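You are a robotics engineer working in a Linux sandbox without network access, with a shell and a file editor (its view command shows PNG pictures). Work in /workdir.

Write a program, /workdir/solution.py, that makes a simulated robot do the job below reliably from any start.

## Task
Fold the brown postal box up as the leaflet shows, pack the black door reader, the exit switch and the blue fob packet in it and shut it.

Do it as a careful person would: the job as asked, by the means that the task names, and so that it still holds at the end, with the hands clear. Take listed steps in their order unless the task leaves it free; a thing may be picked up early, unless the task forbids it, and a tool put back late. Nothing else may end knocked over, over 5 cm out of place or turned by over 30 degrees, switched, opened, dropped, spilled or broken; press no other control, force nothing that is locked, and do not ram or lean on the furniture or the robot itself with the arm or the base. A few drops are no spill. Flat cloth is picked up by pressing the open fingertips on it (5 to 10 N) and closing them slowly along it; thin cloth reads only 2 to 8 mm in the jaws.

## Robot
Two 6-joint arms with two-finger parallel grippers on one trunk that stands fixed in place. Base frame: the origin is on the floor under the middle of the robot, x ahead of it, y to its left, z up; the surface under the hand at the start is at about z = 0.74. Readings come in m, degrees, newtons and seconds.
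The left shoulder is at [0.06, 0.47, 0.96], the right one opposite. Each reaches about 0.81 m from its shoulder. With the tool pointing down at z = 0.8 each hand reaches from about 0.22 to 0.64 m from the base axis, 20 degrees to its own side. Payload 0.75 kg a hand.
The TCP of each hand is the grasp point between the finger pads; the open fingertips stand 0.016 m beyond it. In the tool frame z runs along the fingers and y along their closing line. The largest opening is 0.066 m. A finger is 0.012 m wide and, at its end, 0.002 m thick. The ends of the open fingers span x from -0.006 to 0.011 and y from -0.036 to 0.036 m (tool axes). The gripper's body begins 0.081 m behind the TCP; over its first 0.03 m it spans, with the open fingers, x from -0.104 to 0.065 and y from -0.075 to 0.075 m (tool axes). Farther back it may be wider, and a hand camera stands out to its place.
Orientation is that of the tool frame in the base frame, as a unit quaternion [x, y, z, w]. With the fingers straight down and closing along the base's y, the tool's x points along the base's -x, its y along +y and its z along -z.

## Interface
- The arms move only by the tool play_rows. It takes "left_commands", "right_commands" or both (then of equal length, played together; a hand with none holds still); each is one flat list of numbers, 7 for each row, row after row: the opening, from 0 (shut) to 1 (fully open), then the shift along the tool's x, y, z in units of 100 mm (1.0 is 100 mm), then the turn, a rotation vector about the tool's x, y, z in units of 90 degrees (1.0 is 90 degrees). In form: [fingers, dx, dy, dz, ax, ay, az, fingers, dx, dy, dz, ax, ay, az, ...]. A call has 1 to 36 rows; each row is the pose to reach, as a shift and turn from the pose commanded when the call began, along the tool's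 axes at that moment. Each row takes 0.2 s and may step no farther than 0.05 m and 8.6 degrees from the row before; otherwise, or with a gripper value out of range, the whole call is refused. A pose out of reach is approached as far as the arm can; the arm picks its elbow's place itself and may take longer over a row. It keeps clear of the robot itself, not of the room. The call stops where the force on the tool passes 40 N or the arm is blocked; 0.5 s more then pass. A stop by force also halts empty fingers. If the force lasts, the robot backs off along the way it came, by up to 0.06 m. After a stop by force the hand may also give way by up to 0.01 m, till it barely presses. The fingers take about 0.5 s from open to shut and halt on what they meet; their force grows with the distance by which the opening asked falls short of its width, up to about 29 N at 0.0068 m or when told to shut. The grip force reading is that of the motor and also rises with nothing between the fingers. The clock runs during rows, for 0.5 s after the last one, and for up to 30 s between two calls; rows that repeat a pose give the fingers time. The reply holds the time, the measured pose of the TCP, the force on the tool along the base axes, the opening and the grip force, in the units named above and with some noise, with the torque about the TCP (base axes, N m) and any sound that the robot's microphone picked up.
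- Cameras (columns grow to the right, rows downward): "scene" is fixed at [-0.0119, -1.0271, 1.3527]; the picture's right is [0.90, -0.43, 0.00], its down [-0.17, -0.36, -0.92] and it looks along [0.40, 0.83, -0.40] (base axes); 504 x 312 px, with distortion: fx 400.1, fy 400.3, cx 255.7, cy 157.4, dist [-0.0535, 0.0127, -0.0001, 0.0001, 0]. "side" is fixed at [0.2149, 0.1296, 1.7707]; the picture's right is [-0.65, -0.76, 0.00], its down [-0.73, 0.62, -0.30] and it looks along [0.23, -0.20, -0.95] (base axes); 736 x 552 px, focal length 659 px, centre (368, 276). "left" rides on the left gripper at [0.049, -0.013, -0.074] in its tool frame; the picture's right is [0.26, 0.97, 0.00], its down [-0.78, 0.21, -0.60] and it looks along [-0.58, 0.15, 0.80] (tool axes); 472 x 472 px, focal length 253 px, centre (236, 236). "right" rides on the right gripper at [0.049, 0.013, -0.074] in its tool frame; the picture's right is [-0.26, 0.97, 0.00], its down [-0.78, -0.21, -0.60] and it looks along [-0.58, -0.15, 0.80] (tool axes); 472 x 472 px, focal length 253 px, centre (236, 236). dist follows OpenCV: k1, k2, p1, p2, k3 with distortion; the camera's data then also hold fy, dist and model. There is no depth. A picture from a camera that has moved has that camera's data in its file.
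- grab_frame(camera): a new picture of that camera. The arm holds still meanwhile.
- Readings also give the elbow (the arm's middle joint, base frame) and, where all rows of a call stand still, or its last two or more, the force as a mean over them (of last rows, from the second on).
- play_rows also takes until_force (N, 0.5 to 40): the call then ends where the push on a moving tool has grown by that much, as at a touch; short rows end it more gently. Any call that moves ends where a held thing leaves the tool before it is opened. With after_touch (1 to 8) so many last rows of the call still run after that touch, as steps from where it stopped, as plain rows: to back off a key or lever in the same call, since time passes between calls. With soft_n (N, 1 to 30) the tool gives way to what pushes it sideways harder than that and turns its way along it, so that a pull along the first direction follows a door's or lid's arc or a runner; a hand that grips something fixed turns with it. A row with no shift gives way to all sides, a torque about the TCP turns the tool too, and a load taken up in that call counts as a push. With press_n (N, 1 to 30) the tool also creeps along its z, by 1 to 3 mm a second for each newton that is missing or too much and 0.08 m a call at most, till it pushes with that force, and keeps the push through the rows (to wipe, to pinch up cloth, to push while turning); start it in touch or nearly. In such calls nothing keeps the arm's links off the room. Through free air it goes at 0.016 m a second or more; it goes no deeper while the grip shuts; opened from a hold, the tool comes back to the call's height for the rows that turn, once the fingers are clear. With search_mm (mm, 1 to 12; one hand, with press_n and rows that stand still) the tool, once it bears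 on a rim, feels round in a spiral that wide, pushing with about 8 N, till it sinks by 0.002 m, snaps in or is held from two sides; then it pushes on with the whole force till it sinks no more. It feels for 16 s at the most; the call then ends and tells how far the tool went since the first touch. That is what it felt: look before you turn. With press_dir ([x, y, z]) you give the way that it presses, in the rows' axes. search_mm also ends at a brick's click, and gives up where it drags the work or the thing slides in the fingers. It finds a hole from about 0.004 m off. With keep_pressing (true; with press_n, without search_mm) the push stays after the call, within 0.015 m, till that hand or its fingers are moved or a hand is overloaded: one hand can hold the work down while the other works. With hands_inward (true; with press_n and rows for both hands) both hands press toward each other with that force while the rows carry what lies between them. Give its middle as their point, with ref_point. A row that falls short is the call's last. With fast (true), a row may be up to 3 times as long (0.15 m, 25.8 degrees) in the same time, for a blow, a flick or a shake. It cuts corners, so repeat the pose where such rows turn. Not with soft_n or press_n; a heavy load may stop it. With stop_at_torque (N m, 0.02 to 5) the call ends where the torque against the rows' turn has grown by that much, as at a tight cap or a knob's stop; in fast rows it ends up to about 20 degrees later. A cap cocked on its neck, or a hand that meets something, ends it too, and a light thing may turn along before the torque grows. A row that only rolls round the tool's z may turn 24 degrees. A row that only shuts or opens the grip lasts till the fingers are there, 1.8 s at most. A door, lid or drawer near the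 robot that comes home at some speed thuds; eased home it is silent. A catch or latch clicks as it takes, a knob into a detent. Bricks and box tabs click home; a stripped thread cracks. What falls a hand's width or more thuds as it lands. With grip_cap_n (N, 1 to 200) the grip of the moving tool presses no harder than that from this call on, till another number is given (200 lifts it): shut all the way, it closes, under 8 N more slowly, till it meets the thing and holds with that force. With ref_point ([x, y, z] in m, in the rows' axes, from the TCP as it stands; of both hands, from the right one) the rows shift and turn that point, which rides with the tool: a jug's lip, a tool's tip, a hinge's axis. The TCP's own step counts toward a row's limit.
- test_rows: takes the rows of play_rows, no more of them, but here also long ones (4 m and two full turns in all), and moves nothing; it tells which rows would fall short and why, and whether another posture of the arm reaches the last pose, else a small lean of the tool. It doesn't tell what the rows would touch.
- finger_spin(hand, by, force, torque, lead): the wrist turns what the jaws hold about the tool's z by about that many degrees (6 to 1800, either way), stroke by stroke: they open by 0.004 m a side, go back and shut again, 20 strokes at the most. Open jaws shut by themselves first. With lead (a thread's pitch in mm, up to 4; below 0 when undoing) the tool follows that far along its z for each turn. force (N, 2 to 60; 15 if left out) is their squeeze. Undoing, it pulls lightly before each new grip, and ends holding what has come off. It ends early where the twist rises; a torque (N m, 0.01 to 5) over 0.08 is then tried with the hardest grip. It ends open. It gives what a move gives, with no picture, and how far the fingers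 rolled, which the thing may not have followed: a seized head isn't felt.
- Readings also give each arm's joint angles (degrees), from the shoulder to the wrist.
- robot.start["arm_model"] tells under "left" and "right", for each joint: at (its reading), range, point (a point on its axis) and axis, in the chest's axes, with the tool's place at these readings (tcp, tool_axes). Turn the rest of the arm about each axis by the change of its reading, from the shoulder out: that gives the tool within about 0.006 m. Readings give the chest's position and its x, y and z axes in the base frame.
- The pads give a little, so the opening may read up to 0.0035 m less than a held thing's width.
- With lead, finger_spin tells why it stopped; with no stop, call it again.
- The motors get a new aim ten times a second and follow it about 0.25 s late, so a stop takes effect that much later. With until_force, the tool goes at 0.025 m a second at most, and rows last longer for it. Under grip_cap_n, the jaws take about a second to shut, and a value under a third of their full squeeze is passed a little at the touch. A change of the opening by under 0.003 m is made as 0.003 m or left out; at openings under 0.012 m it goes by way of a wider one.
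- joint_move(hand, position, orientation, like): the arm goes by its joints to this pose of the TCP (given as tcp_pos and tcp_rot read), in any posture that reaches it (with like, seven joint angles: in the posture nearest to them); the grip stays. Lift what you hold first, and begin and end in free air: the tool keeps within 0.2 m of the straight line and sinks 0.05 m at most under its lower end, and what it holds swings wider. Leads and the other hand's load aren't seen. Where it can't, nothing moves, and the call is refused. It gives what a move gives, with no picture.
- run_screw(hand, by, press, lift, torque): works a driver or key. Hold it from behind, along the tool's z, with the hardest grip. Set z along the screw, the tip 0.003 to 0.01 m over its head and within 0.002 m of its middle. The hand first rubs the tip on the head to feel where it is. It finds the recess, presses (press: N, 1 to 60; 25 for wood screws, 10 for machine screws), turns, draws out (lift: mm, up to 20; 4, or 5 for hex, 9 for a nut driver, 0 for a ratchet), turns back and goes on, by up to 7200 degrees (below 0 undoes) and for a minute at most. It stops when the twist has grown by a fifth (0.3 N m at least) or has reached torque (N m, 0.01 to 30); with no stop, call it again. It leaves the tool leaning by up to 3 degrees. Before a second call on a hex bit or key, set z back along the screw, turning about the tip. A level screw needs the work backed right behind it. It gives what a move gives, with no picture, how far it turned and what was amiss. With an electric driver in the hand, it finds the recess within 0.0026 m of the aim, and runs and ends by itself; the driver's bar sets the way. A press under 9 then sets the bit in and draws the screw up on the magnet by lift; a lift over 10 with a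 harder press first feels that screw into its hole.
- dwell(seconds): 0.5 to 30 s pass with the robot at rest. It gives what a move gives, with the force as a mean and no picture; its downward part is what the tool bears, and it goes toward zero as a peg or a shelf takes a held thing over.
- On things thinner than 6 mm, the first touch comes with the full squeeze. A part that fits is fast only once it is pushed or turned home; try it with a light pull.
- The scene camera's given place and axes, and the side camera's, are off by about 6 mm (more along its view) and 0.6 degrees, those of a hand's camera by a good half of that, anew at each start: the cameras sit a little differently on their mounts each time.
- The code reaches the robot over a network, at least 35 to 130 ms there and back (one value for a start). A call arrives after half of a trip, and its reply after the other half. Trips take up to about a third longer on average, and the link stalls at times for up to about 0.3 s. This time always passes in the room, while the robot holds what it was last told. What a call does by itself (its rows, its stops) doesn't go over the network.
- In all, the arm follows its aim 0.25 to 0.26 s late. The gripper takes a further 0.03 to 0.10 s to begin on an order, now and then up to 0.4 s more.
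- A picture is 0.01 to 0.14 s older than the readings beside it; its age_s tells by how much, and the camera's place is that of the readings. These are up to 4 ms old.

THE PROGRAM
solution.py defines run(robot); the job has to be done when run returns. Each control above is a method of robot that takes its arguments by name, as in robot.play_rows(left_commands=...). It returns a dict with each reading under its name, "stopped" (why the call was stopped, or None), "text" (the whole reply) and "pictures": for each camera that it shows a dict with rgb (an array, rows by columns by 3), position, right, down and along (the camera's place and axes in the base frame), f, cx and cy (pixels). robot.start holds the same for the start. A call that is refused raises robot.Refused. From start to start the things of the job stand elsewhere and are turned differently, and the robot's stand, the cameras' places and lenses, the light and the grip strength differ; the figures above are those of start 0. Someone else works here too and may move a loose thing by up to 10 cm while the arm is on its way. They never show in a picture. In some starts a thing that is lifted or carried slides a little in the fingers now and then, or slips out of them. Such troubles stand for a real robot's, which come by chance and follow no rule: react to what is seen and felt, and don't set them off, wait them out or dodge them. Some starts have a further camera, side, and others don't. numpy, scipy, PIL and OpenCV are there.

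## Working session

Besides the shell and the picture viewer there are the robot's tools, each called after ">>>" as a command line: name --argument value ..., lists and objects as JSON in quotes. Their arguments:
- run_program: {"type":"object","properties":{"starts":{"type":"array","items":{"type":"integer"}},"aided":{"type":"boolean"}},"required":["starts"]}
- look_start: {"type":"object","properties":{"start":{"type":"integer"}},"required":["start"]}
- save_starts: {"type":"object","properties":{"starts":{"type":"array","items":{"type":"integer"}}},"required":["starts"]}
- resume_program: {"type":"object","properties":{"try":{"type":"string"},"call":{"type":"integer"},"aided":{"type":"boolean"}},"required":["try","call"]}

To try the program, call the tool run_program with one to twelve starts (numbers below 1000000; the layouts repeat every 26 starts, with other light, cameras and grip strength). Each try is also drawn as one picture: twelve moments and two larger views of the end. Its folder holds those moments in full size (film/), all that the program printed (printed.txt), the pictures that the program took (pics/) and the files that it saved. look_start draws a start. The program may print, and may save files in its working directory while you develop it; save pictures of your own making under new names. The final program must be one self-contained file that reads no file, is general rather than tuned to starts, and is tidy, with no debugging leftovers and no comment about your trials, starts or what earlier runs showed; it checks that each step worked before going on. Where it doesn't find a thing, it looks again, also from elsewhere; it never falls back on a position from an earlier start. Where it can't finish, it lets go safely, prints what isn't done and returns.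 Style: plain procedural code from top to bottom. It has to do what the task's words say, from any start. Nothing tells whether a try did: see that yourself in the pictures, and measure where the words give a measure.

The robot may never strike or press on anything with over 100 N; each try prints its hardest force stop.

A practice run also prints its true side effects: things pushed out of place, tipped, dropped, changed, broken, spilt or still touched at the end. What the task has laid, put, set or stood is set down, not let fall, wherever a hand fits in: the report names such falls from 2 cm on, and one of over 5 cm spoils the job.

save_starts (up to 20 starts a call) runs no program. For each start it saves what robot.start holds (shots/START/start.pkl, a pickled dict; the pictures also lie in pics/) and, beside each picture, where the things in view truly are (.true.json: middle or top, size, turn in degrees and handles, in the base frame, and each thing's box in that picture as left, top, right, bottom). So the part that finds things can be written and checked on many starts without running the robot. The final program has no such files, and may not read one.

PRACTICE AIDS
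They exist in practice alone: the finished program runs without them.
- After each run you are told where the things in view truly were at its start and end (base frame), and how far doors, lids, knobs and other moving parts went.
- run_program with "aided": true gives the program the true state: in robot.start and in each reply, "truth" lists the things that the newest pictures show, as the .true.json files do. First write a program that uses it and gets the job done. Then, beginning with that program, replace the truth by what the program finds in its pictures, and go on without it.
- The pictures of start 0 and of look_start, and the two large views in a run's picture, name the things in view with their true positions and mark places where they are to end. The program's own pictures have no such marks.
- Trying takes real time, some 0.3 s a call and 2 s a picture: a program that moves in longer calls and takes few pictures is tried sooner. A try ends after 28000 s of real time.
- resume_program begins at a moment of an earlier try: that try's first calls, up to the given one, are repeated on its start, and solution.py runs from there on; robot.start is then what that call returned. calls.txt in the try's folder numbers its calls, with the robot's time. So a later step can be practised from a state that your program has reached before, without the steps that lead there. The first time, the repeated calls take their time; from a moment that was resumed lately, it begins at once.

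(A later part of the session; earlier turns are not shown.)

```bash
cd /workdir && cat src/g_moves.py
```

```text
# ---------------------------------------------------------------- moves round the box (mm, in the box's frame)

CORNER = np.array([8.5, 0, 16.6])
WIDE = JAWS / MM


def heading(degrees, lean=0):
    """The tool's axes when its tips lean toward this heading, with the closing line level."""
    return rot('z', degrees) @ rot('y', -lean) @ DOWN


def placed(point, R, finger=0, width=WIDE):
    """The tool pose that puts one fingertip (1 or -1; 0 for the middle between them) at a point."""
    return job.box @ frame((point - R @ (CORNER + [0, finger * width / 2, 0])) * MM, R)


def raised(T, height):
    return frame([0, 0, height * MM]) @ T


def backed(T, distance):
    return T @ frame([0, 0, -distance * MM])


def pose_of(panel, angles):
    return folded({**job.angles, **angles})[panel]


def on_panel(panel, point, angles):
    return apply(pose_of(panel, angles), np.array(point, float) * MM) / MM


def fingertip(hand, finger):
    arm = arms[hand]
    return apply(inv(job.box) @ arm.pose, (CORNER + [0, finger * arm.width / MM / 2, 0]) * MM) / MM


def wrench(T, *loads):
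    """The force and torque at the TCP that make up these (point, force) pairs."""
    total = np.zeros(6)
    for point, force in loads:
        force = job.box[:3, :3] @ force
        total += np.r_[force, cross(apply(job.box, point * MM) - T[:3, 3], force)]
    return total


def within_reach(arm, T):
    wrist = apply(T, [0, 0, -0.2]) - arm.points[1]
    return frame(unit(wrist) * min(0, 0.578 - np.linalg.norm(wrist))) @ T


def travel(hand, T, grip=None):
    """Lifts the hand above the box, carries it over with the wrist unwound and lowers it to T."""
    arm = arms[hand]
    top = max(apply(pose, body.corners)[:, 2].max() for pose, body in box_solids(job.box, job.angles))
    level = max(top, TABLE + 0.03) + 0.05
    first, last = (within_reach(arm, raised(pose, max(0, level - pose[2, 3]) / MM)) for pose in (arm.aim, T))
    if arm.astray:
        move(**{hand: way(first)})
        reset_command(hand)
    start = end = solve(arm, first, arm.aim_q + arm.offsets)[0]
    for share in np.linspace(0.1, 1, 10):
        end = solve(arm, blend(first, last, share), end)[0]
    if np.cos(end[3]) < -0.3:
        end = end * [1, 1, 1, 1, -1, 1] + [0, 0, 0, np.pi, 0, np.pi]
    end = (end + np.pi) % (2 * np.pi) - np.pi
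    path = [frame(blend(first, last, share)[:3, 3], forward(arm, start + share * (end - start))[0][:3, :3])
            for share in np.linspace(0, 1, 2 + int(np.abs(end - start).max()))]
    move(**{hand: [way(first)] + [way(pose, grip) for pose in path[1:]] + [way(T)]}, step=0.04)


def release(hand, height=40):
    """Takes the push off and lifts the hand."""
    arm = arms[hand]
    move(**{hand: [way(push=[0, 0, 0]), way(raised(arm.aim, 6)), way(raised(arm.aim, height))]}, step=0.012)


def park(hand):
    travel(hand, frame([0.33, 0.36 if hand == 'left' else -0.33, 0.97], DOWN), JAWS)


def wait(seconds):
    take_readings(job.robot.dwell(seconds=seconds))


def look_from(hand, T):
    """A picture from this pose of the hand, or from as near to it as the arm reaches."""
    travel(hand, within_reach(arms[hand], T), JAWS)
    move(**{hand: way()})
    return look(hand)


def survey(hand, expected=None, steps=(4,), guesses=({},)):
    """Looks at the box from its front (left hand) or from behind its lid, and from farther off if need be.
    Of several guesses at its angles, the one that fits best is taken."""
    expected, shots = expected or {}, []
    middle = 0.35 * sum(PANELS[panel][1][0] for panel in expected) / max(1, len(expected))
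    y, R = (115, heading(-90, 5)) if hand == 'left' else (-275, heading(90, 5))
    for x, out, z in ((middle, 1, 185), (-40, 1.15, 240), (40, 1.15, 240)):
        shots = shots[-1:] + [look_from(hand, placed(np.array([x, y * out, z + (job.angles['back wall'] > 25) * 40]), R))]
        place, angles, share = max((fit_box(shots, expected, steps, guess) for guess in guesses), key=lambda fit: fit[2])
        if share > AGREED:
            job.box, job.angles = place, angles
            return
        steps = (30, 15, 8, 4)
    raise Trouble('the box is not to be seen')


def bear_down(hand, push_for, load, force):
    """Presses down until the wrist reads this force; gives the load that had to be asked for."""
    for _ in range(3):
        short = force - arms[hand].force[2]
        if abs(short) < 4:
            break
        load = np.clip(load + 0.7 * short, 2, 32)
        move(**{hand: way(push=push_for(load))})
    return load


def pin(hand, x, y, R, force=20, z=3):
    """Holds the card down with the shut fingers."""
    T = placed(np.array([x, y, z]), R)
    travel(hand, raised(T, 10), 0)
    settle(hand, within=3 * MM, tries=2)
    move(**{hand: [way(T), way(push=-10 * Z)]}, step=0.005)
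    bear_down(hand, lambda load: -load * Z, 10, force)
    if fingertip(hand, 1)[2] < z - 9:
        raise Trouble(f'the {hand} hand has slipped off the box')


def slide_blank(goal):
    """Slides the blank with a fingertip of each hand on it."""
    spots = {'left': (np.array([-20, 20, 3]), heading(-50, 15)), 'right': (np.array([-20, -230, 3]), heading(40, 15))}
    for hand, spot in spots.items():
        travel(hand, raised(placed(*spot), 10), 0)
    move(**{hand: [way(placed(*spot)), way(push=-4 * Z)] for hand, spot in spots.items()}, step=0.005)
    along = unit(goal[:3, 3] - job.box[:3, 3])
    job.box = frame(along * 5 * MM) @ goal
    move(**{hand: [way(push=5 * along - 4 * Z), way(placed(*spot))] for hand, spot in spots.items()}, step=0.008, rest=2)
    move(**{hand: [way(push=[0, 0, 0]), way(raised(arms[hand].aim, 15))] for hand in HANDS}, step=0.01)
    job.box = goal
    park('right')


def slide_tray(goal):
    """Slides the box by its front wall."""
    grasp = inv(job.box) @ placed(np.array([-5.5, 78, 22]), DOWN)
    travel('left', raised(job.box @ grasp, 40), 0.03)
    move(left=[way(job.box @ grasp), way(grip=0)], rest=3, step=0.015)
    move(left=way(goal @ grasp), step=0.012)
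    settle('left', within=2 * MM, tries=2)
    job.box = goal
    move(left=[way(grip=0.025), way(), way(raised(goal @ grasp, 60))], step=0.02)


def bring_to(x, y, within):
    """Slides the box to where the hands reach it best, if it is not there, and gets them out of the way."""
    for attempt in range(4):
        off = place_of(job.box) - [x, y, 0]
        if np.linalg.norm(off * [1, 1, 0.15]) < (within + 3 * attempt) * MM:
            break
        (slide_tray if job.angles['inner wall'] > 75 else slide_blank)(standing(x, y, 0))
        survey('left', steps=(8, 4))
    else:
        raise Trouble('the box does not slide')
    if attempt:
        park('left')


def spanning(inner, outer, R, finger):
    """The tool pose nearest to the axes R with one fingertip at outer and the other at inner."""
    axis = cross(R[:, 1], finger * unit(outer - inner))
    return placed((inner + outer) / 2, turn(axis) @ R)


def prise(hand, panel, edge, R, top=34):
    """Bends a flat flap up: one finger holds the card down while the other grips the flap's edge and lifts it.
    Gives the angle up to which the edge stayed between the fingers."""
    arm, (_, middle, out, _) = arms[hand], PANELS[panel]
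    finger, length = np.sign(R[:, 1] @ out), np.subtract(edge, middle) @ out[:2] + 3 * (panel == 'inner wall')
    outer = np.array([*edge, -0.5]) + out * 4.5
    inner = outer - out * WIDE + 3.5 * Z
    T, load = spanning(inner, outer, R, finger), 14
    travel(hand, raised(T, 9), JAWS)
    settle(hand)
    move(**{hand: [way(T), way(push=wrench(T, (inner, -load * Z), (outer, -2 * Z)))]}, step=0.004)
    load = bear_down(hand, lambda load: wrench(T, (inner, -load * Z), (outer, -2 * Z)), load, 24)
    rp('press', hand, panel)
    move(**{hand: way(grip=0)}, rest=5, options=dict(grip_cap_n=15))
    rp('squeeze', hand, panel)
    first, inner, span = arm.pose, fingertip(hand, -finger), arm.width / MM
    arm.aim, arm.aim_q, arm.turned_at = first, arm.q.copy(), arm.q.copy()

    def stage(degrees):
        angle = np.radians(degrees)
        run, rise = span - length * (1 - np.cos(angle)), length * np.sin(angle) - 3
        tilt, width = np.arctan2(rise, run) + 3 / span, np.hypot(run, rise)
        swing = hinge(inner * MM, cross(out, Z), tilt)
        T = job.box @ swing @ frame(out * (width - span) / 2 * MM) @ inv(job.box) @ first
        lift = min(2.5, 12 * angle) * Z - (3 + 13 * tilt) * out
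        return way(T, push=wrench(T, (inner, -load * Z), (inner + out * run + Z * rise, lift)))

    reached = 0
    for angles in ([0], [3, 6], np.arange(7.5, 13, 1.5), np.arange(13.5, 19, 1.5), np.arange(20, top + 1, 2)):
        load = np.clip(load + 0.5 * (30 - arm.force[2]), 10, 27)
        move(**{hand: [stage(angle) for angle in angles]}, step=0.006, options=dict(grip_cap_n=15 if reached < 18 else 12))
        rp('lifted %.0f' % load, hand, panel)
        gripping = arm.width > 0.035 and job.reply[hand + '_grasp_force'] > 4 and not job.reply['stopped']
        if not gripping or fingertip(hand, finger)[2] < length * np.radians(angles[-1] - 14):
            break
        reached = angles[-1]
    else:
        wait(3)
    move(**{hand: way(push=arm.push / 4)})
    move(**{hand: way(grip=JAWS)}, rest=1, options=dict(grip_cap_n=200))
    release(hand)
    return reached


def sweep(hand, panel, edge, R, top, end=None, tilt=20):
    """Folds a bent flap over with the pad of one finger and holds it there till the crease has set."""
    arm, (_, middle, out, _) = arms[hand], PANELS[panel]
    finger, length, shove = np.sign(R[:, 1] @ out), np.subtract(edge, middle) @ out[:2], 7 - tilt / 8

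    def stage(angle):
        axes = pose_of(panel, {panel: angle})[:3, :3]
        under = turn(cross(Z, out) * np.radians(np.interp(angle, [30, 80], [tilt, 0])))
        depth = np.interp(angle, [5, 30], [9, max(9, length / 5)])
        tip = on_panel(end or panel, [*edge, 0], {panel: angle}) - depth * (under @ Z if angle < 90 else axes @ out)
        tip[2] = max(tip[2], 2.5)
        push = axes @ (Z * np.interp(angle, [15, 90], [100, 200]) / length - out * np.interp(angle, [30, 70], [shove, 0]))
        return placed(tip, under @ R, finger), job.box[:3, :3] @ push

    start = job.angles[panel]
    T, outward = stage(start)[0], job.box[:3, :3] @ out
    travel(hand, raised(frame(outward * 11 * MM) @ T, 3), JAWS)
    settle(hand, within=2 * MM)
    path = [way(T), way(push=-outward * (shove if start < 45 else 2)), way()]
    path += [way(T, push=push) for T, push in map(stage, np.linspace(start, top, 2 + int((top - start) / 7))[1:])]
    move(**{hand: path}, step=0.006)
    rp('swept', hand, panel)
    for _ in range(4):
        if top > 135:
            reached = 180 - np.degrees(np.arcsin(min(1, (fingertip(hand, finger)[2] - 1.5) / (length - 11))))
            move(**{hand: way(push=arm.push[:3] - np.clip(0.45 * (top - reached), -5, 5) * (0.3 * outward + Z))})
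            rp('firm %d' % reached, hand, panel)
        wait(1.5)
    rp('held', hand, panel)
    back = [stage(angle)[0] for angle in np.linspace(top, 0.6 * (top - 22), 6)]
    clear = frame(outward * 10 * MM) @ back[-1]
    move(**{hand: [way(T, push=[0, 0, 0]) for T in back] + [way(clear), way(raised(clear, 40))]}, step=0.012)


def fold_ear(ear, top=161):
    """Takes an ear between the fingers and turns it in about its crease, far enough for the crease to set."""
    side, (x, y), out, _ = PANELS[ear]
    down, along = -np.sign(x) * X, np.sign(x * y) * Y
    on_ear = frame((np.array([x, y, 1.5]) - 13 * down + 38 * out - 2 * along) * MM,
                   np.transpose([along, cross(down, along), down]))

    def stage(angle, tilt=91):
        return job.box @ pose_of(ear, {side: tilt, ear: angle}) @ on_ear

    first = frame(stage(job.angles[ear], job.angles[side])[:3, 3], stage(job.angles[ear], 93)[:3, :3])
    travel('left', first @ frame([0, 0, -0.03]), 0.03)
    settle('left', within=3 * MM, tries=1)
    move(left=[way(first), way(grip=4.5 * MM), way()], step=0.008)
    rp('forked', 'left', ear, side)
    move(left=[way(stage(angle)) for angle in np.linspace(job.angles[ear], top, 13)])
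    wait(6)
    rp('held', 'left', ear, side)
    back = [stage(angle) for angle in np.linspace(top, 0.62 * (top - 15), 6)]
    move(left=[way(T) for T in back] + [way(grip=0.022), way(), way(back[-1] @ frame([0, 0, -0.04]))], step=0.012)


def crease_wall_top():
    """Pinches the inner wall and turns it about the front wall's upper edge, so that this crease gives first in the roll."""
    def stage(front, tilt):
        return placed(on_panel('front wall', [-6, 128, 1.5], {'front wall': front}), rot('x', tilt) @ DOWN)

    travel('left', backed(stage(60, -25), 70), JAWS)
    move(left=way(stage(60, -25), 0.05), step=0.02)
    settle('left', within=2 * MM, tries=2)
    move(left=way(grip=0), rest=5)
    rp('pinched', 'left', 'front wall', 'wall top', 'inner wall')
    move(left=[way(stage(42, tilt)) for tilt in np.linspace(-20, 38, 7)], step=0.008)
    wait(4)
    rp('creased', 'left', 'front wall', 'wall top', 'inner wall')
    move(left=[way(stage(50, tilt)) for tilt in (30, 20, 10)] + [way(grip=0.05), way(), way(backed(stage(50, 10), 70))], step=0.015)


def roll_over():
    """Curls the inner wall down over the ears, pinches it to the front wall and drags its tabs into their slots.
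    Tells whether they clicked."""
    arm = arms['left']

    def stage(y, z, outer, tilt, push=(0, 0), shut=False):
        R, width = rot('x', -tilt) @ DOWN, min(WIDE, (outer - y) / np.cos(np.radians(tilt)))
        return way(placed(np.array([0, y, z]), R, -1, width) @ frame([0.006, 0, 0]), 0 if shut else width * MM,
                   job.box[:3, :3] @ np.r_[0, push])

    def behind(front):
        return stage(*on_panel('inner wall', [0, 155, 0], {'front wall': front})[1:], 200, 30, [-2, 0])

    def go(path, **options):
        move(left=path, step=0.005, options=options)
        rp('roll', 'left', 'front wall', 'wall top', 'inner wall', 'far side', 'near side', 'far front ear')

    front = job.angles['front wall']
    if job.angles['inner wall'] < 45:
        start = behind(front - 16)
        upright = [behind(angle) for angle in np.linspace(front, 88, 5)] + [stage(66, 63, 105, 30, [-5, -5])]
    else:
        start, upright = stage(78, 68, 200, 30), [stage(52, 68, 112, 30, [-2, 0]), stage(48, 62, 86, 30, [-4, 0])]
    travel('left', start.T, JAWS)
    settle('left', within=2 * MM, tries=2)
    go(upright + [stage(60, 51, 84, 30, [-2, -8]), stage(60, 44, 83.5, 30, [-2, -7])])
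    go([stage(52, 35, 83.5, 20, [-2, -3]), stage(47, 23, 83.5, 8, [-2, -2])])
    for _ in range(3):
        go([stage(52, 15, 85, -2), stage(56, 9.5, 86, -4), stage(62, 9, 86, -4), stage(68, 9, 86, -4)] + [way(grip=0)] * 3)
        go([stage(74, 9, 83 - 0.7 * min(0, tilt), tilt, shut=True) for tilt in (-3, -2, -1, 0, 1, 2, 1, 0)])
        if arm.width < 0.0098:
            break
    go([way()] * 3, grip_cap_n=13)
    clicked = False
    for load in (16, 20, 24, 28, 32):
        if clicked or job.reply['stopped'] or arm.width > 0.012:
            break
        go([way(push=-load * Z), way()])
        clicked = 'click' in job.reply['text']
    if clicked:
        go([way(push=[0, 0, 0]), way(grip=0.02), way()], grip_cap_n=200)
    else:
        go([stage(60, 11, 84, 0), stage(47, 23, 84, 8), stage(42, 45, 100, 20), stage(50, 70, 115, 20)], grip_cap_n=200)
    release('left', 70)
    return clicked


def lift_lid(top=52):
    """Lifts the lid by its near wing till the back crease has set, so that a finger fits under it."""
    def stage(angle):
        angles = {'back wall': 0.85 * angle, 'lid': 0.15 * angle, 'near wing': job.angles['near wing'] + 5}
        return placed(on_panel('near wing', [-107, -203, 1.5], angles) - [0, 5.5, 6], heading(90))

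    travel('right', raised(stage(0), 35), 0.026)
    settle('right', within=2 * MM, tries=2)
    move(right=way(stage(0)), step=0.012)
    move(right=way(grip=0), rest=4, options=dict(grip_cap_n=10))
    move(right=[way(stage(angle)) for angle in np.linspace(4, top, 13)], step=0.012)
    rp('lid up', 'right', 'back wall', 'lid', 'near wing', 'lid flap')
    wait(5)
    move(right=[way(stage(angle)) for angle in np.linspace(top, 22, 6)], step=0.015)
    move(right=[way(grip=0.024), way(), way(raised(stage(22), 45))], options=dict(grip_cap_n=200), step=0.015)


def behind_lid(back, lid, width, x=0):
    """The hand's pose with one finger on the lid's outer face, nearer to its crease the farther it is folded."""
    along = rot('x', min(-back - lid, -45 if width else -68))[:, 1]
    tip = on_panel('lid', [x, -284, 0 if width else -2], {'back wall': back, 'lid': lid}) + (20 + lid * (not width)) * along
    return placed(tip, rot('x', 45) @ DOWN, -1, width)


def get_behind_lid(width, x=0):
    T = frame(job.box[:3, :3] @ [0, -0.01, -0.006]) @ behind_lid(job.angles['back wall'], job.angles['lid'], width, x)
    travel('right', T @ frame([0, 0, -0.035]), width * MM)
    move(right=way(T), step=0.012)


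def swing_back_up():
    get_behind_lid(WIDE)
    path = [(back, 0) for back in np.linspace(job.angles['back wall'], 88, 12)] + [(90, 6), (90, 12)]
    move(right=[way(behind_lid(*angles, WIDE)) for angles in path], step=0.012)
    rp('upright', 'right', 'back wall', 'lid', 'near wing', 'far wing', 'lid flap')
    wait(6)
    move(right=[way(behind_lid(back, 0, WIDE)) for back in np.linspace(90, 48, 6)], step=0.02)
    move(right=way(arms['right'].aim @ frame([0, 0, -0.06])))


def tuck(y, z, tilt=11, push=(0, 0)):
    """A waypoint of the open left hand with one finger over the lid and the other at this place by its flap."""
    return way(placed(np.array([-30, y, z]), rot('x', -tilt) @ DOWN, 1), JAWS, job.box[:3, :3] @ np.r_[0, push])


def backstop(distance):
    """A waypoint of the shut right hand at this distance behind the back wall."""
    return way(backed(placed(np.array([20, -86, 38]), rot('x', 45) @ DOWN, 0, 0), distance))


def swing_lid_over():
    """The right hand swings the lid over, and the left takes it on."""
    pin('left', -55, 77, rot('x', -40) @ DOWN, 13, 51)
    rp('pinned', 'left')
    get_behind_lid(0, 35)
    path = [behind_lid(back, job.angles['lid'], 0, 35) for back in np.linspace(job.angles['back wall'], 90, 8)]
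    path += [behind_lid(90, lid, 0, 35) for lid in np.linspace(job.angles['lid'], 57, 10)[1:]]
    move(right=[way(T) for T in path], step=0.012)
    rp('over', 'right', 'back wall', 'lid', 'near wing', 'far wing', 'lid flap')
    job.angles.update({'back wall': 50, 'lid': 42})
    release('left', 8)
    move(left=[way(placed(np.array([-50, 125, 80]), rot('x', -35) @ DOWN, 1, 0)),
               way(placed(np.array([-40, 125, 160]), rot('x', -20) @ DOWN, 1, 0)), tuck(110, 160), tuck(85, 160)])
    move(left=[tuck(88, 130), tuck(98, 88, push=(0, -2))], step=0.008)
    move(right=[way(backed(arms['right'].aim, 20)), backstop(50)])


def tuck_flap_in(height):
    """The right hand backs the box up while the left pushes the flap in at this height and lowers it behind the front wall."""
    move(right=backstop(8))
    settle('right', within=2 * MM, tries=2)
    move(right=[backstop(0), way(push=job.box[:3, :3] @ Y * 1.5)], step=0.004)
    for inward, height in ((68, height), (65, 64), (62, 64)):
        move(left=[tuck(84, height + 6, push=(-2, -2)), tuck(inward, height, push=(-3, -2))], step=0.004)
        settle('left', within=2.5 * MM, tries=2)
        for y, z, tilt in ((inward - 1, (height + 58) / 2, 11), (inward + 1, 59, 11), (70, 56, 10), (71, 56, 6)):
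            rp('tuck', 'left', 'back wall', 'lid', 'near wing', 'far wing', 'lid flap')
            if arms['left'].force[2] < 10:
                move(left=tuck(y, z, tilt, (-3, -2)), step=0.004)
        rp('tucked', 'left', 'back wall', 'lid', 'near wing', 'far wing', 'lid flap')
        if arms['left'].force[2] < 10:
            move(left=tuck(88, 57, 6, (0, -1)), right=way(push=[0, 0, 0]), step=0.004)
            return
    raise Trouble('the flap does not go in')


def press_lid_home():
    """Tells whether the lid went down level with the walls."""
    move(left=[tuck(92, 60, 0, (0, -2)), tuck(92, 54, 0, (0, -2))], step=0.004)
    for load in range(4, 17, 2):
        if fingertip('left', -1)[2] < 51 or arms['left'].force[2] > 18:
            break
        move(left=way(push=-load * Z))
    home = fingertip('left', -1)[2] < 57
    wait(8 if home else 0.5)
    rp('pressed', 'left', 'back wall', 'lid', 'near wing', 'far wing', 'lid flap')
    move(right=way(backed(arms['right'].aim, 60)))
    release('left', 60)
    return home
```

```bash
cd /workdir && cat src/h_steps.py src/i_run.py
```

```text
# ---------------------------------------------------------------- the steps; each tells whether it has worked

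VIEWS = {  # fingertips' place over the blank, heading and lean
    'left': [(0, 115, 185, -90, 5), (-50, 130, 90, 0, 5), (90, 90, 65, -90, 10), (-80, 90, 65, -130, 5), (-50, -60, 75, -30, 20)],
    'right': [(0, -275, 185, 90, 5), (-40, -280, 95, 0, 8), (80, -270, 75, 90, 15), (-85, -275, 70, 110, 5), (-40, -110, 75, 65, 40)]}
FOLDING, LID_FOLDING, PACKING = (0.394, 0.205), (0.39, 0.17), (0.375, 0.055)
SIDES = {'far side': 139.5, 'near side': -139.5}
EARS = ('far front ear', 'near front ear', 'near back ear', 'far back ear')


def find_blank():
    """Finds the blank roughly, from high above the table."""
    for y in (0.18, 0.33, 0.08):
        shot = look_from('left', frame([0.36, y, 1.05], heading(-10, -4)))
        card, cells = from_above(shot, card_likeness(shot), np.array([0.42, 0.08, TABLE]), 0.36)
        if (card > 0).sum() > 2500:
            job.box = standing(*np.median(cells[card > 0], 0)[:2] + [0, 0.06], 0)
            job.box, _, share = fit_box([shot], {}, (30, 15, 8, 4))
            if share > AGREED:
                return
    raise Trouble('the blank is not to be seen')


def calibrate(count):
    """Fits the arms to the blank as seen from so many poses of each hand. Tells whether enough of the sights agree."""
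    sights, mounts = [], []
    for hand in HANDS:
        for i, (*point, yaw, lean) in enumerate(VIEWS[hand][:count]):
            shot = look_from(hand, placed(np.array(point), heading(yaw, lean)))
            mount, information, seen = sight_fingers(shot)
            if seen > 70:
                mounts.append((hand, mount, root_of(information, [0.4 * MM, 0.005])))
            if i == 0:
                job.box = fit_box([shot], {}, (15, 8, 4))[0]
            camera, information, fitted = sight_blank(shot, (20, 10, 5, 3, 3))
            sights.append((shot, camera, root_of(information, [0.6 * MM, 0.002])))
            error = fit_arms(sights, mounts)
            rp_cal(hand, seen, fitted, error)
            if fitted < 40 or error > 1.5:
                sights.pop()
                fit_arms(sights, mounts)
        park(hand)
    return all(sum(shot.hand == hand for shot, _, _ in sights) > 0.7 * count for hand in HANDS)


def lay_out():
    """Finds the blank, slides it to where both hands reach it and calibrates the arms on it."""
    park('right')
    find_blank()
    if not calibrate(2):
        return False
    bring_to(*FOLDING, 7)
    return calibrate(5)


def bend(hand, panel, edge, R, place, top=34):
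    """Prises a flap up until it stands clear of the table; its crease keeps about half of a bend of 18 degrees or more."""
    for attempt in range(4):
        if job.angles[panel] < 13:
            bring_to(*place, 6 if attempt else 22)
            reached = prise(hand, panel, edge, R, top)
            if reached >= 18:
                job.angles[panel] = min(job.angles[panel] + reached / 2, top / 2) - 2
            survey(hand, steps=(8, 4))
    if job.angles[panel] < 13:
        raise Trouble(f'the {panel} does not come up')


def raise_sides():
    """Both sides are folded past upright, so that they stand upright once they have sprung back."""
    for side, x in reversed(SIDES.items()):
        bend('left', side, (x, 0), heading(-90, 5), FOLDING)
    pin('right', 3, -73, heading(85, 46))
    for side, x in SIDES.items():
        if job.angles[side] < 87:
            sweep('left', side, (x, 35), heading(-90, 18), 157, tilt=20 if x > 0 else 0)
            front, back = (side.replace('side', end) for end in ('front ear', 'back ear'))
            job.angles[back] = -35
            survey('left', {side: 92, front: -35})
            job.angles[back] = job.angles[front]
    release('right')
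    return min(job.angles[side] for side in SIDES) >= 87


def turn_ears_in():
    pin('right', -20, -265, heading(60, 30), 14)
    for ear in EARS:
        if job.angles[ear] < 60:
            fold_ear(ear)
            survey('left', {ear: 88, PANELS[ear][0]: 87})
    release('right')
    return min(job.angles[ear] for ear in EARS) >= 60


def hold_base():
    if not np.any(arms['right'].push):
        pin('right', 5, -58, heading(75, 44))


def raise_front_wall():
    bend('left', 'inner wall', (-10, 183), heading(0), FOLDING, 45)
    hold_base()
    sweep('left', 'front wall', (0, 183), heading(0), 88, 'inner wall')
    crease_wall_top()
    job.angles.update({'wall top': 30, 'inner wall': 22})
    survey('left', {'front wall': 44})
    return job.angles['front wall'] >= 30


def roll_front_wall():
    """The front wall is rolled over the ears, and stays upright only if its tabs have taken."""
    if job.angles['front wall'] < 80:
        hold_base()
        clicked = roll_over()
        release('right')
        park('right')
        job.angles.update({panel: 90 for panel in (*SIDES, *EARS)})
        job.angles.update({'wall top': 80, 'inner wall': 100} if clicked else {'wall top': 45, 'inner wall': 60})
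        survey('left', {'front wall': 90 if clicked else 52}, (4,) if clicked else (8, 4))
    if job.angles['front wall'] < 80:
        job.angles.update({'wall top': 45, 'inner wall': 60})
        return False
    job.angles.update({'front wall': 90, 'wall top': 90, 'inner wall': 90})
    pin('left', 0, 79, heading(-90, -10), 12, 53)
    move(left=way(push=-18 * Z), rest=2)
    rp('seat', 'left', 'front wall', 'wall top', 'inner wall')
    release('left')
    return True


def raise_lid_flaps():
    """The wings and the flap are folded far enough to go into the box when the lid comes down."""
    bring_to(*LID_FOLDING, 8)
    bend('right', 'far wing', (127.5, -243), heading(90, 9), LID_FOLDING)
    bend('right', 'near wing', (-127.5, -225), heading(90, 5), LID_FOLDING)
    bend('right', 'lid flap', (0, -322), heading(0, 5), LID_FOLDING)
    bring_to(*LID_FOLDING, 7)
    mark('bent')
    pin('left', 15, -158, heading(-70, 30) @ rot('z', -60), 22)
    flaps = (('far wing', (127.5, -238), heading(90, 34), 146, 20, 86),
             ('near wing', (-127.5, -248), heading(107, 22), 156, 15, 88),
             ('lid flap', (30, -322), rot('x', 15) @ DOWN, 122, 10, 55))
    for panel, edge, R, top, tilt, least in flaps:
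        if job.angles[panel] < least:
            sweep('right', panel, edge, R, top, tilt=tilt)
            survey('right', {panel: 0.68 * (top - 15)})
    release('left')
    return all(job.angles[panel] >= least for panel, *_, least in flaps)


def raise_back_wall():
    """The back wall is folded up with the lid on it; it springs back about halfway."""
    pin('left', 0, 20, heading(-90, 28), 15)
    if job.angles['back wall'] < 10:
        lift_lid()
        survey('right', {'back wall': 15})
    if job.angles['back wall'] >= 10:
        swing_back_up()
        job.angles['back wall'] = 42
    park('right')
    release('left')
    survey('left', {'back wall': job.angles['back wall']})
    return job.angles['back wall'] > 30


SLOTS = {  # place in the box, turn, the hand's lean, the room along the good's length
    'door reader': (0, -45, 0, 15, 20), 'exit switch': (31, 22, 90, 23, 3), 'fob packet': (-31, 23, 90, 23, 3)}
BOARD = TABLE + 8 * MM


def seek(name):
    """Looks over the table beside the box, and then over the box, for one of the goods."""
    for x, y, lean in ((0.41, -0.4, 3), (0.41, -0.28, 3), (0.41, -0.52, 3), (0.41, -0.16, 3), (0.33, -0.06, 15), (0.5, -0.2, 20)):
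        shot = look_from('right', frame([x, y, 1.0], heading(90, lean)))
        found = find_good(shot, name, np.array([0.43, y + 0.004 * lean, BOARD]), 0.25)
        if found is not None:
            return found
    raise Trouble(f'the {name} is not to be seen')


def grasp_on(good, lean):
    """The tool's pose for taking a good that lies at this pose, leaning away from the right arm."""
    R = heading(0 if good[:2, 0] @ [1, 1] > 0 else 180, lean)
    return good @ frame(np.array([0, 0, 3.5 * MM]) - R @ (CORNER - [6, 0, 0]) * MM + Z * 6 * MM * np.sin(np.radians(lean)), R)


def apart(A, B, free=0):
    """How far two poses of a good differ, in mm at its middle or its ends, beyond a free shift along its length."""
    x, y, yaw = place_of(inv(A) @ B)
    return max(np.hypot(max(0, abs(x) / MM - free), y / MM), 45 * abs(np.sin(yaw)))


def make_room(grasp):
    """Slides the box off if its lid would be in the way of the hand."""
    body = apply(grasp, [(x, y, -0.081) for x in (-0.104, 0.065) for y in (-0.07, 0.07)])
    body += np.outer(np.maximum(0, TABLE + 0.14 - body[:, 2]), grasp[:3, 2] / grasp[2, 2])
    x, y, _ = place_of(job.box)
    clear = body[:, 1].max() + 0.25
    if grasp[1, 3] < y - 0.09 and y < clear and body[:, 0].min() < x + 0.11 and body[:, 0].max() > x - 0.11:
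        park('right')
        bring_to(PACKING[0], clear + 0.01, 8)


def home_in(name, lean):
    """Brings the open hand to just above one of the goods, by looks from ever nearer. Gives its pose, or None."""
    found, change = seek(name), 100
    for _ in range(8):
        grasp, close = grasp_on(found, lean), change < 20
        if close:
            move(right=way(backed(grasp, 35)), step=0.02)
            settle('right', within=2 * MM, tries=2)
            shot = look('right')
        else:
            make_room(grasp)
            shot = look_from('right', backed(grasp, 110))
        before, found = found, find_good(shot, name, found[:3, 3], 0.13)
        change = 100 if found is None else apart(before, found)
        if close and change < 5:
            return found
        if close and change >= 20:
            move(right=way(backed(grasp, 110)))
        if found is None:
            break
    return None


def holding(name):
    return abs(arms['right'].width / MM - GOODS[name][1]) < 5 and job.reply['right_grasp_force'] > 4


def pick(name, lean):
    """Feels for the surface beside one of the goods and takes it up. Tells whether the hand holds it.
    What lies lower than the board also lies that much farther ahead than it seemed to the slanting camera."""
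    arm, found = arms['right'], home_in(name, lean)
    if found is None:
        return False
    grasp = grasp_on(found, lean)
    move(right=[way(backed(grasp, 24), 0.057), way(), way(raised(grasp, 3))], step=0.006)
    rp('lowered', 'right')
    if arm.pose[2, 3] - arm.aim[2, 3] < 5 * MM:
        for depth in np.arange(4.5, 15, 2.5):
            move(right=way(raised(grasp, -depth)), step=0.004)
            if arm.force[2] > 7:
                break
        rp('touched', 'right')
        lower = np.clip(grasp[2, 3] - arm.pose[2, 3] - 3.5 * MM, 0, BOARD - TABLE)
        move(right=way(frame(lower * (unit(grasp[:3, 2] * [1, 1, 0]) - Z)) @ grasp), step=0.004)
        settle('right', within=3 * MM, tries=2)
        move(right=way(grip=0), rest=5, options=dict(grip_cap_n=12))
        rp('gripped', 'right')
        if holding(name):
            job.carrying = True
            move(right=[way(raised(arm.aim, 8)), way(backed(raised(grasp, 8), 110))], step=0.015)
            return True
    open_hand(0.057)
    return False


def open_hand(width):
    """Lets go with the right hand and draws it back."""
    job.carrying = False
    move(right=[way(grip=width), way(push=[0, 0, 0]), way()], options=dict(grip_cap_n=200))
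    move(right=[way(backed(arms['right'].aim, 25)), way(raised(backed(arms['right'].aim, 25), 40))], step=0.012)


def pack(name):
    """Sets one of the goods down in its place in the box, and looks whether it lies there."""
    x, y, yaw, lean, room = SLOTS[name]
    if job.box[1, 3] > 0.15:
        bring_to(*PACKING, 8)
    park('left')
    if not pick(name, lean):
        return False
    if holding(name) and abs(job.box[1, 3] - PACKING[1]) > 0.012:
        travel('right', frame([0.36, -0.36, 0.96], arms['right'].aim[:3, :3]))
        bring_to(*PACKING, 8)
    goal = job.box @ frame(np.array([x, y, 3]) * MM, rot('z', yaw))
    T = grasp_on(goal, lean)
    if holding(name):
        travel('right', raised(T, 65))
    if holding(name):
        settle('right', within=2 * MM, tries=2)
        rp('carried', 'right')
        move(right=[way(raised(T, 10)), way()], step=0.012)
    if not holding(name):
        open_hand(JAWS)
        return False
    job.carrying = False
    move(right=[way(raised(T, -2)), way(push=-3 * Z), way()], step=0.003)
    rp('set down', 'right')
    open_hand(0.054)
    found = find_good(look_from('right', backed(T, 110)), name, goal[:3, 3], 0.06)
    rp_packed(name, found)
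    return found is not None and apart(goal, found, room) < 10


def look_at_lid():
    """Once the lid has been swung over, it has either sprung up halfway or lies on the box."""
    park('right')
    if job.angles['lid'] < 20:
        survey('left')
    else:
        survey('left', {'lid': 70}, (8, 4), [{'back wall': 49, 'lid flap': 73}, {'back wall': 88, 'lid flap': 88}])


def shut_box():
    """Brings the lid down with its wings and its flap inside the walls."""
    look_at_lid()
    if job.angles['back wall'] > 70:
        travel('right', backstop(50).T, 0)
        travel('left', tuck(98, 80).T, JAWS)
        tuck_flap_in(64)
    else:
        bring_to(*PACKING, 22)
        swing_lid_over()
        tuck_flap_in(74)
    home = press_lid_home()
    look_at_lid()
    park('left')
    return home and job.angles['back wall'] > 70 and job.angles['lid'] > 82


STEPS = [('lay the blank out', lay_out), ('raise the sides', raise_sides), ('turn the ears in', turn_ears_in),
         ('raise the front wall', raise_front_wall), ('roll the front wall over', roll_front_wall),
         ("raise the lid's wings and flap", raise_lid_flaps), ('raise the back wall', raise_back_wall),
         *((f'pack the {name}', lambda name=name: pack(name)) for name in SLOTS), ('shut the box', shut_box)]


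def begin(robot):
    job.robot, job.box = robot, np.eye(4)
    job.angles = {panel: 0 for panel in PANELS if panel != 'base'}
    set_up_arms(robot.start)
    for hand in HANDS:
        learn_colour_cast(robot.start['pictures'][hand], hand)


def set_down():
    """Puts what the right hand carries down on the table, clear of the box."""
    arm = arms['right']
    travel('right', frame([0.42, -0.27, TABLE + 0.06], arm.pose[:3, :3]))
    while arm.force[2] < 7 and arm.aim[2, 3] > TABLE + 0.008:
        move(right=way(raised(arm.aim, -2.5)))
    open_hand(JAWS)


def let_go():
    """Frees both hands and parks them."""
    for arm in arms.values():
        sent = arm.sent
        aim_at_reading(arm)
        arm.sent, arm.grip = sent, min(arm.grip, arm.width / JAWS)
    if job.carrying:
        set_down()
    for hand, arm in arms.items():
        move(**{hand: [way(grip=min(JAWS, arm.width + 0.012)), way()]}, options=dict(grip_cap_n=200))
        release(hand)
        park(hand)


def attempt(step):
    try:
        return step()
    except (Trouble, job.robot.Refused) as trouble:
        print(trouble)
        let_go()
        return False


def run(robot):
    begin(robot)
    for done, (_, step) in enumerate(STEPS):
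        if not any(attempt(step) for _ in range(4)):
            attempt(let_go)
            print('Not done:', ', '.join(name for name, _ in STEPS[done:]))
            return
    print('The box is folded, packed and shut.')
```

```bash
cd /workdir && cat src/a_base.py src/b_arm.py src/c_move.py
```

```text
"""Folds the postal box, packs the door reader, the exit switch and the fob packet in it and shuts it."""
import re
from types import SimpleNamespace

import cv2
import numpy as np
from scipy.spatial.transform import Rotation

HANDS = ('left', 'right')
JOINTS = [0, 1, 3, 4, 5, 6]
DOWN = np.diag([-1.0, 1.0, -1.0])
MM = 0.001
TABLE = 0.74
JAWS = 0.066
AGREED = 0.72  # the share of the box's outline that has to agree with a picture

job = SimpleNamespace(carrying=False)
arms = {}


class Trouble(Exception):
    """A step of the job could not be done."""


# ---------------------------------------------------------------- geometry

def turn(vector):
    return cv2.Rodrigues(np.array(vector, float))[0]


def rotvec(R):
    return Rotation.from_matrix(R).as_rotvec()


def rot(axis, degrees):
    return turn(np.eye(3)['xyz'.index(axis)] * np.radians(degrees))


def frame(p=(0, 0, 0), R=np.eye(3)):
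    T = np.eye(4)
    T[:3, :3], T[:3, 3] = R, p
    return T


def inv(T):
    return frame(-T[:3, :3].T @ T[:3, 3], T[:3, :3].T)


def apply(T, points):
    return np.asarray(points, float) @ T[:3, :3].T + T[:3, 3]


def nudge(twist):
    return frame(twist[:3], turn(twist[3:]))


def twist_of(T):
    return np.r_[T[:3, 3], rotvec(T[:3, :3])]


def hinge(point, axis, radians):
    R = turn(np.asarray(axis, float) * radians)
    return frame(point - R @ point, R)


def blend(A, B, share):
    R = A[:3, :3] @ turn(share * rotvec(A[:3, :3].T @ B[:3, :3]))
    return frame(A[:3, 3] + share * (B[:3, 3] - A[:3, 3]), R)


def unit(v):
    v = np.asarray(v, float)
    return v / np.linalg.norm(v, axis=-1, keepdims=True)


def squared_up(R):
    u, _, v = np.linalg.svd(R)
    return u @ v


def cross(a, b):
    return a[..., [1, 2, 0]] * b[..., [2, 0, 1]] - a[..., [2, 0, 1]] * b[..., [1, 2, 0]]


# ---------------------------------------------------------------- arms

def set_up_arms(start):
    """Each arm's model, with its calibration and its command state."""
    for hand in HANDS:
        model, chest = start['arm_model'][hand], np.array(start['chest position'])
        arms[hand] = SimpleNamespace(
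            at=np.radians(model['at'])[JOINTS], limits=np.radians(model['range'])[JOINTS],
            points=np.array(model['point'])[JOINTS] + chest, axes=unit(np.array(model['axis'])[JOINTS]),
            tool=frame(model['tcp'] + chest, squared_up(np.transpose(model['tool_axes']))),
            offsets=np.zeros(6), mount=np.zeros(6), grip=start[hand + '_grip_width'] / JAWS, bias=np.zeros(6),
            astray=False, gain=1 / 140)
    take_readings(start)
    for arm in arms.values():
        aim_at_reading(arm)


def forward(arm, q):
    """Tool pose and Jacobian at these joint angles."""
    T, points, axes = np.eye(4), np.empty((6, 3)), np.empty((6, 3))
    for j in range(6):
        points[j], axes[j] = apply(T, arm.points[j]), T[:3, :3] @ arm.axes[j]
        T = T @ hinge(arm.points[j], arm.axes[j], q[j] - arm.at[j])
    T = T @ arm.tool
    return T, np.vstack([cross(axes, T[:3, 3] - points).T, axes.T])


def solve(arm, T, q):
    """Joint angles near q that give the pose T, and the error that is left."""
    for _ in range(25):
        reached, J = forward(arm, q)
        error = np.r_[T[:3, 3] - reached[:3, 3], rotvec(T[:3, :3] @ reached[:3, :3].T)]
        if np.abs(error).max() < 2e-5:
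            break
        step = np.linalg.solve(J.T @ J + 1e-6 * np.eye(6), J.T @ error)
        q = q + step * min(1, 0.4 / np.abs(step).max())
    return q, np.abs(error).max()


def take_readings(reply):
    """Keeps a reply's readings; an arm's pose is where its tool truly stands, by the calibration."""
    job.reply = reply
    for hand, arm in arms.items():
        arm.read = frame(reply[hand + '_tcp_pos'], Rotation.from_quat(reply[hand + '_tcp_rot']).as_matrix())
        arm.q = np.radians(reply[hand + '_joint angles'])[JOINTS]
        reached, J = forward(arm, arm.q)
        arm.q[:3] += np.linalg.solve(J[:3, :3], arm.read[:3, 3] - reached[:3, 3])
        arm.pose = forward(arm, arm.q + arm.offsets)[0]
        arm.width = reply[hand + '_grip_width']
        arm.force = np.array(reply[hand + '_wrist_force'])


# ---------------------------------------------------------------- moving soft arms

DEADBAND = np.radians([0.33, 0.6, 0.35, 0.12, 0.12, 0.12])
STIFFNESS = np.array([62.0, 180.0, 220.0, 60.0, 100.0, 15.0])


def command_for(arm, q, push):
    """The joint command that brings a soft joint with friction to q while the tool pushes with a force."""
    moving = np.abs(q - arm.turned_at) > np.radians(0.08)
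    arm.heading = np.where(moving, np.sign(q - arm.turned_at), arm.heading)
    arm.turned_at = np.where(moving, q, arm.turned_at)
    load = forward(arm, q)[1].T @ push / STIFFNESS if np.any(push) else 0
    return np.clip(q + arm.bias + DEADBAND * arm.heading + load, arm.limits[:, 0] + 0.01, arm.limits[:, 1] - 0.01)


def way(T=None, grip=None, push=None):
    """A waypoint: true tool pose, opening in m and the force to push with. What is left out stays."""
    return SimpleNamespace(T=T, grip=grip, push=None if push is None else np.r_[push, 0, 0, 0][:6])


def leaned_in(arm, T):
    """The pose, leaned about the TCP as far as it takes for the wrist to be within the arm's reach."""
    wrist = apply(T, [0, 0, -0.2]) - arm.points[1]
    axis, excess = cross(T[:3, 2], unit(wrist)), np.clip(np.linalg.norm(wrist) - 0.59, 0, 0.04)
    return frame(T[:3, 3], turn(axis * excess / (0.2 * axis @ axis + 1e-3)) @ T[:3, :3])


def plan_rows(paths, step):
    """Rows of (commanded pose, opening) through each hand's waypoints, at most this far apart."""
    rows = {hand: [] for hand in paths}
    for i in range(max(len(path) for path in paths.values())):
        legs, count = {}, 1
        for hand, path in paths.items():
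            arm, goal = arms[hand], path[min(i, len(path) - 1)]
            legs[hand] = [(arm.aim, arm.aim if goal.T is None else goal.T),
                          (arm.grip, arm.grip if goal.grip is None else goal.grip / JAWS),
                          (arm.push, arm.push if goal.push is None else np.array(goal.push, float))]
            change = twist_of(inv(arm.aim) @ legs[hand][0][1])
            count = max(count, np.linalg.norm(change[:3]) / step,
                        np.degrees(np.linalg.norm(change[3:])) / min(6, step * 600),
                        np.linalg.norm(arm.push - legs[hand][2][1]) / 3)
        count = int(np.ceil(count - 1e-6))
        for hand, (poses, grips, pushes) in legs.items():
            arm = arms[hand]
            for share in np.arange(1, count + 1) / count:
                arm.aim = leaned_in(arm, blend(*poses, share))
                arm.grip = grips[0] + share * (grips[1] - grips[0])
                arm.push = pushes[0] + share * (pushes[1] - pushes[0])
                q, error = solve(arm, arm.aim, arm.aim_q + arm.offsets)
                if error > 1e-3:
                    raise Trouble(f'the {hand} hand cannot reach {arm.aim[:3, 3].round(3)}')
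                arm.aim_q = q - arm.offsets
                rows[hand].append((forward(arm, command_for(arm, arm.aim_q, arm.push))[0], arm.grip))
    return rows


def send(rows, **options):
    """Plays rows of (commanded pose, opening), split so that they keep within the limits of a call."""
    fine = {hand: [] for hand in rows}
    last = {hand: arms[hand].sent for hand in rows}
    for i in range(len(next(iter(rows.values())))):
        changes = [twist_of(inv(last[hand]) @ rows[hand][i][0]) for hand in rows]
        count = 1 + int(max(max(np.linalg.norm(c[:3]) / 0.045, np.linalg.norm(c[3:]) / 0.135) for c in changes))
        for hand in rows:
            T, grip = rows[hand][i]
            fine[hand] += [(blend(last[hand], T, (k + 1) / count), grip) for k in range(count)]
            last[hand] = T
    while next(iter(fine.values())):
        count = min(36, len(next(iter(fine.values()))))
        for hand in fine:
            turns = [np.linalg.norm(twist_of(inv(arms[hand].sent) @ T)[3:]) for T, _ in fine[hand][:count]]
            count = next((k for k, angle in enumerate(turns) if angle > 2), count)
        commands = {}
        for hand in fine:
            flat, back = [], inv(arms[hand].sent)
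            for T, grip in fine[hand][:count]:
                change = twist_of(back @ T)
                flat += [np.clip(grip, 0, 1), *change[:3] * 10, *change[3:] / (np.pi / 2)]
            commands[hand + '_commands'] = [float(v) for v in flat]
            arms[hand].sent = T
        take_readings(job.robot.play_rows(**commands, **options))
        for hand, arm in arms.items():
            arm.astray |= f'{hand} hand out of reach' in job.reply['text']
        stop = job.reply['stopped'] or ''
        if 'left the tool' in stop and not job.carrying:
            row = int(re.search(r'row (\d+)', stop)[1])
            return carry_on({hand: steps[min(row, len(steps) - 1):] for hand, steps in fine.items()}, options)
        if stop:
            reply = job.reply
            for hand in fine:
                aim_at_reading(arms[hand])
            if any(np.any(arm.push) for arm in arms.values()):
                carry_on({hand: [(arms[hand].sent, arms[hand].grip)] for hand in fine}, {})
            job.reply = reply
            return
        fine = {hand: steps[count:] for hand, steps in fine.items()}


def carry_on(rows, options):
    """A stop sets both arms' commands to where they stand. This goes on, and gives the idle arm its push back."""
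    count = len(next(iter(rows.values())))
    rows = {hand: rows.get(hand, [(arm.sent, arm.grip)] * count) for hand, arm in arms.items()}
    for arm in arms.values():
        arm.sent = arm.read
    send(rows, **options)


def aim_at_reading(arm):
    arm.sent, arm.aim, arm.aim_q, arm.turned_at = arm.read, arm.pose, arm.q.copy(), arm.q.copy()
    arm.heading, arm.push = np.zeros(6), np.zeros(6)


def reset_command(hand):
    """In free air: sets the arm's command anew, after the robot has cut one short."""
    arm, T = arms[hand], arms[hand].read
    take_readings(job.robot.joint_move(hand=hand, position=T[:3, 3].tolist(), like=job.reply[hand + '_joint angles'],
                                       orientation=Rotation.from_matrix(T[:3, :3]).as_quat().tolist()))
    aim_at_reading(arm)
    arm.sent, arm.astray, arm.bias = T, False, np.zeros(6)


def move(step=0.03, rest=0, options=None, **paths):
    """Moves one hand or both through their waypoints, in step."""
    paths = {hand: path if isinstance(path, list) else [path] for hand, path in paths.items()}
    rows = plan_rows(paths, step)
    send({hand: steps + steps[-1:] * rest for hand, steps in rows.items()}, **(options or {}))


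def miss(hand):
    arm = arms[hand]
    return np.r_[arm.aim[:3, 3] - arm.pose[:3, 3], rotvec(arm.aim[:3, :3] @ arm.pose[:3, :3].T)]


def learn(hand, gain=0.7, free=()):
    """Takes the hand's miss into its joint bias, except along the directions left free."""
    arm, error = arms[hand], miss(hand)
    for direction in free:
        error[:3] -= unit(direction) * (error[:3] @ unit(direction))
    J = forward(arm, arm.q + arm.offsets)[1]
    change = np.linalg.solve(J.T @ J + 1e-5 * np.eye(6), J.T @ error)
    arm.bias = np.clip(arm.bias + gain * change, -0.1, 0.1)
    arm.heading = np.where(np.abs(change) > np.radians(0.1), np.sign(change), arm.heading)
    return np.linalg.norm(error[:3]) + 0.03 * np.linalg.norm(error[3:])


def settle(*hands, within=1.3 * MM, tries=4, free=()):
    """Corrects the command until the hands stand where they are meant to."""
    for _ in range(tries):
        off = []
        for hand in hands:
            arm = arms[hand]
            before = arm.bias, arm.heading
            if learn(hand, free=free) > within:
                off.append(hand)
            else:
                arm.bias, arm.heading = before
        if not off:
            return True
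        move(**{hand: way() for hand in off})
    return False
```

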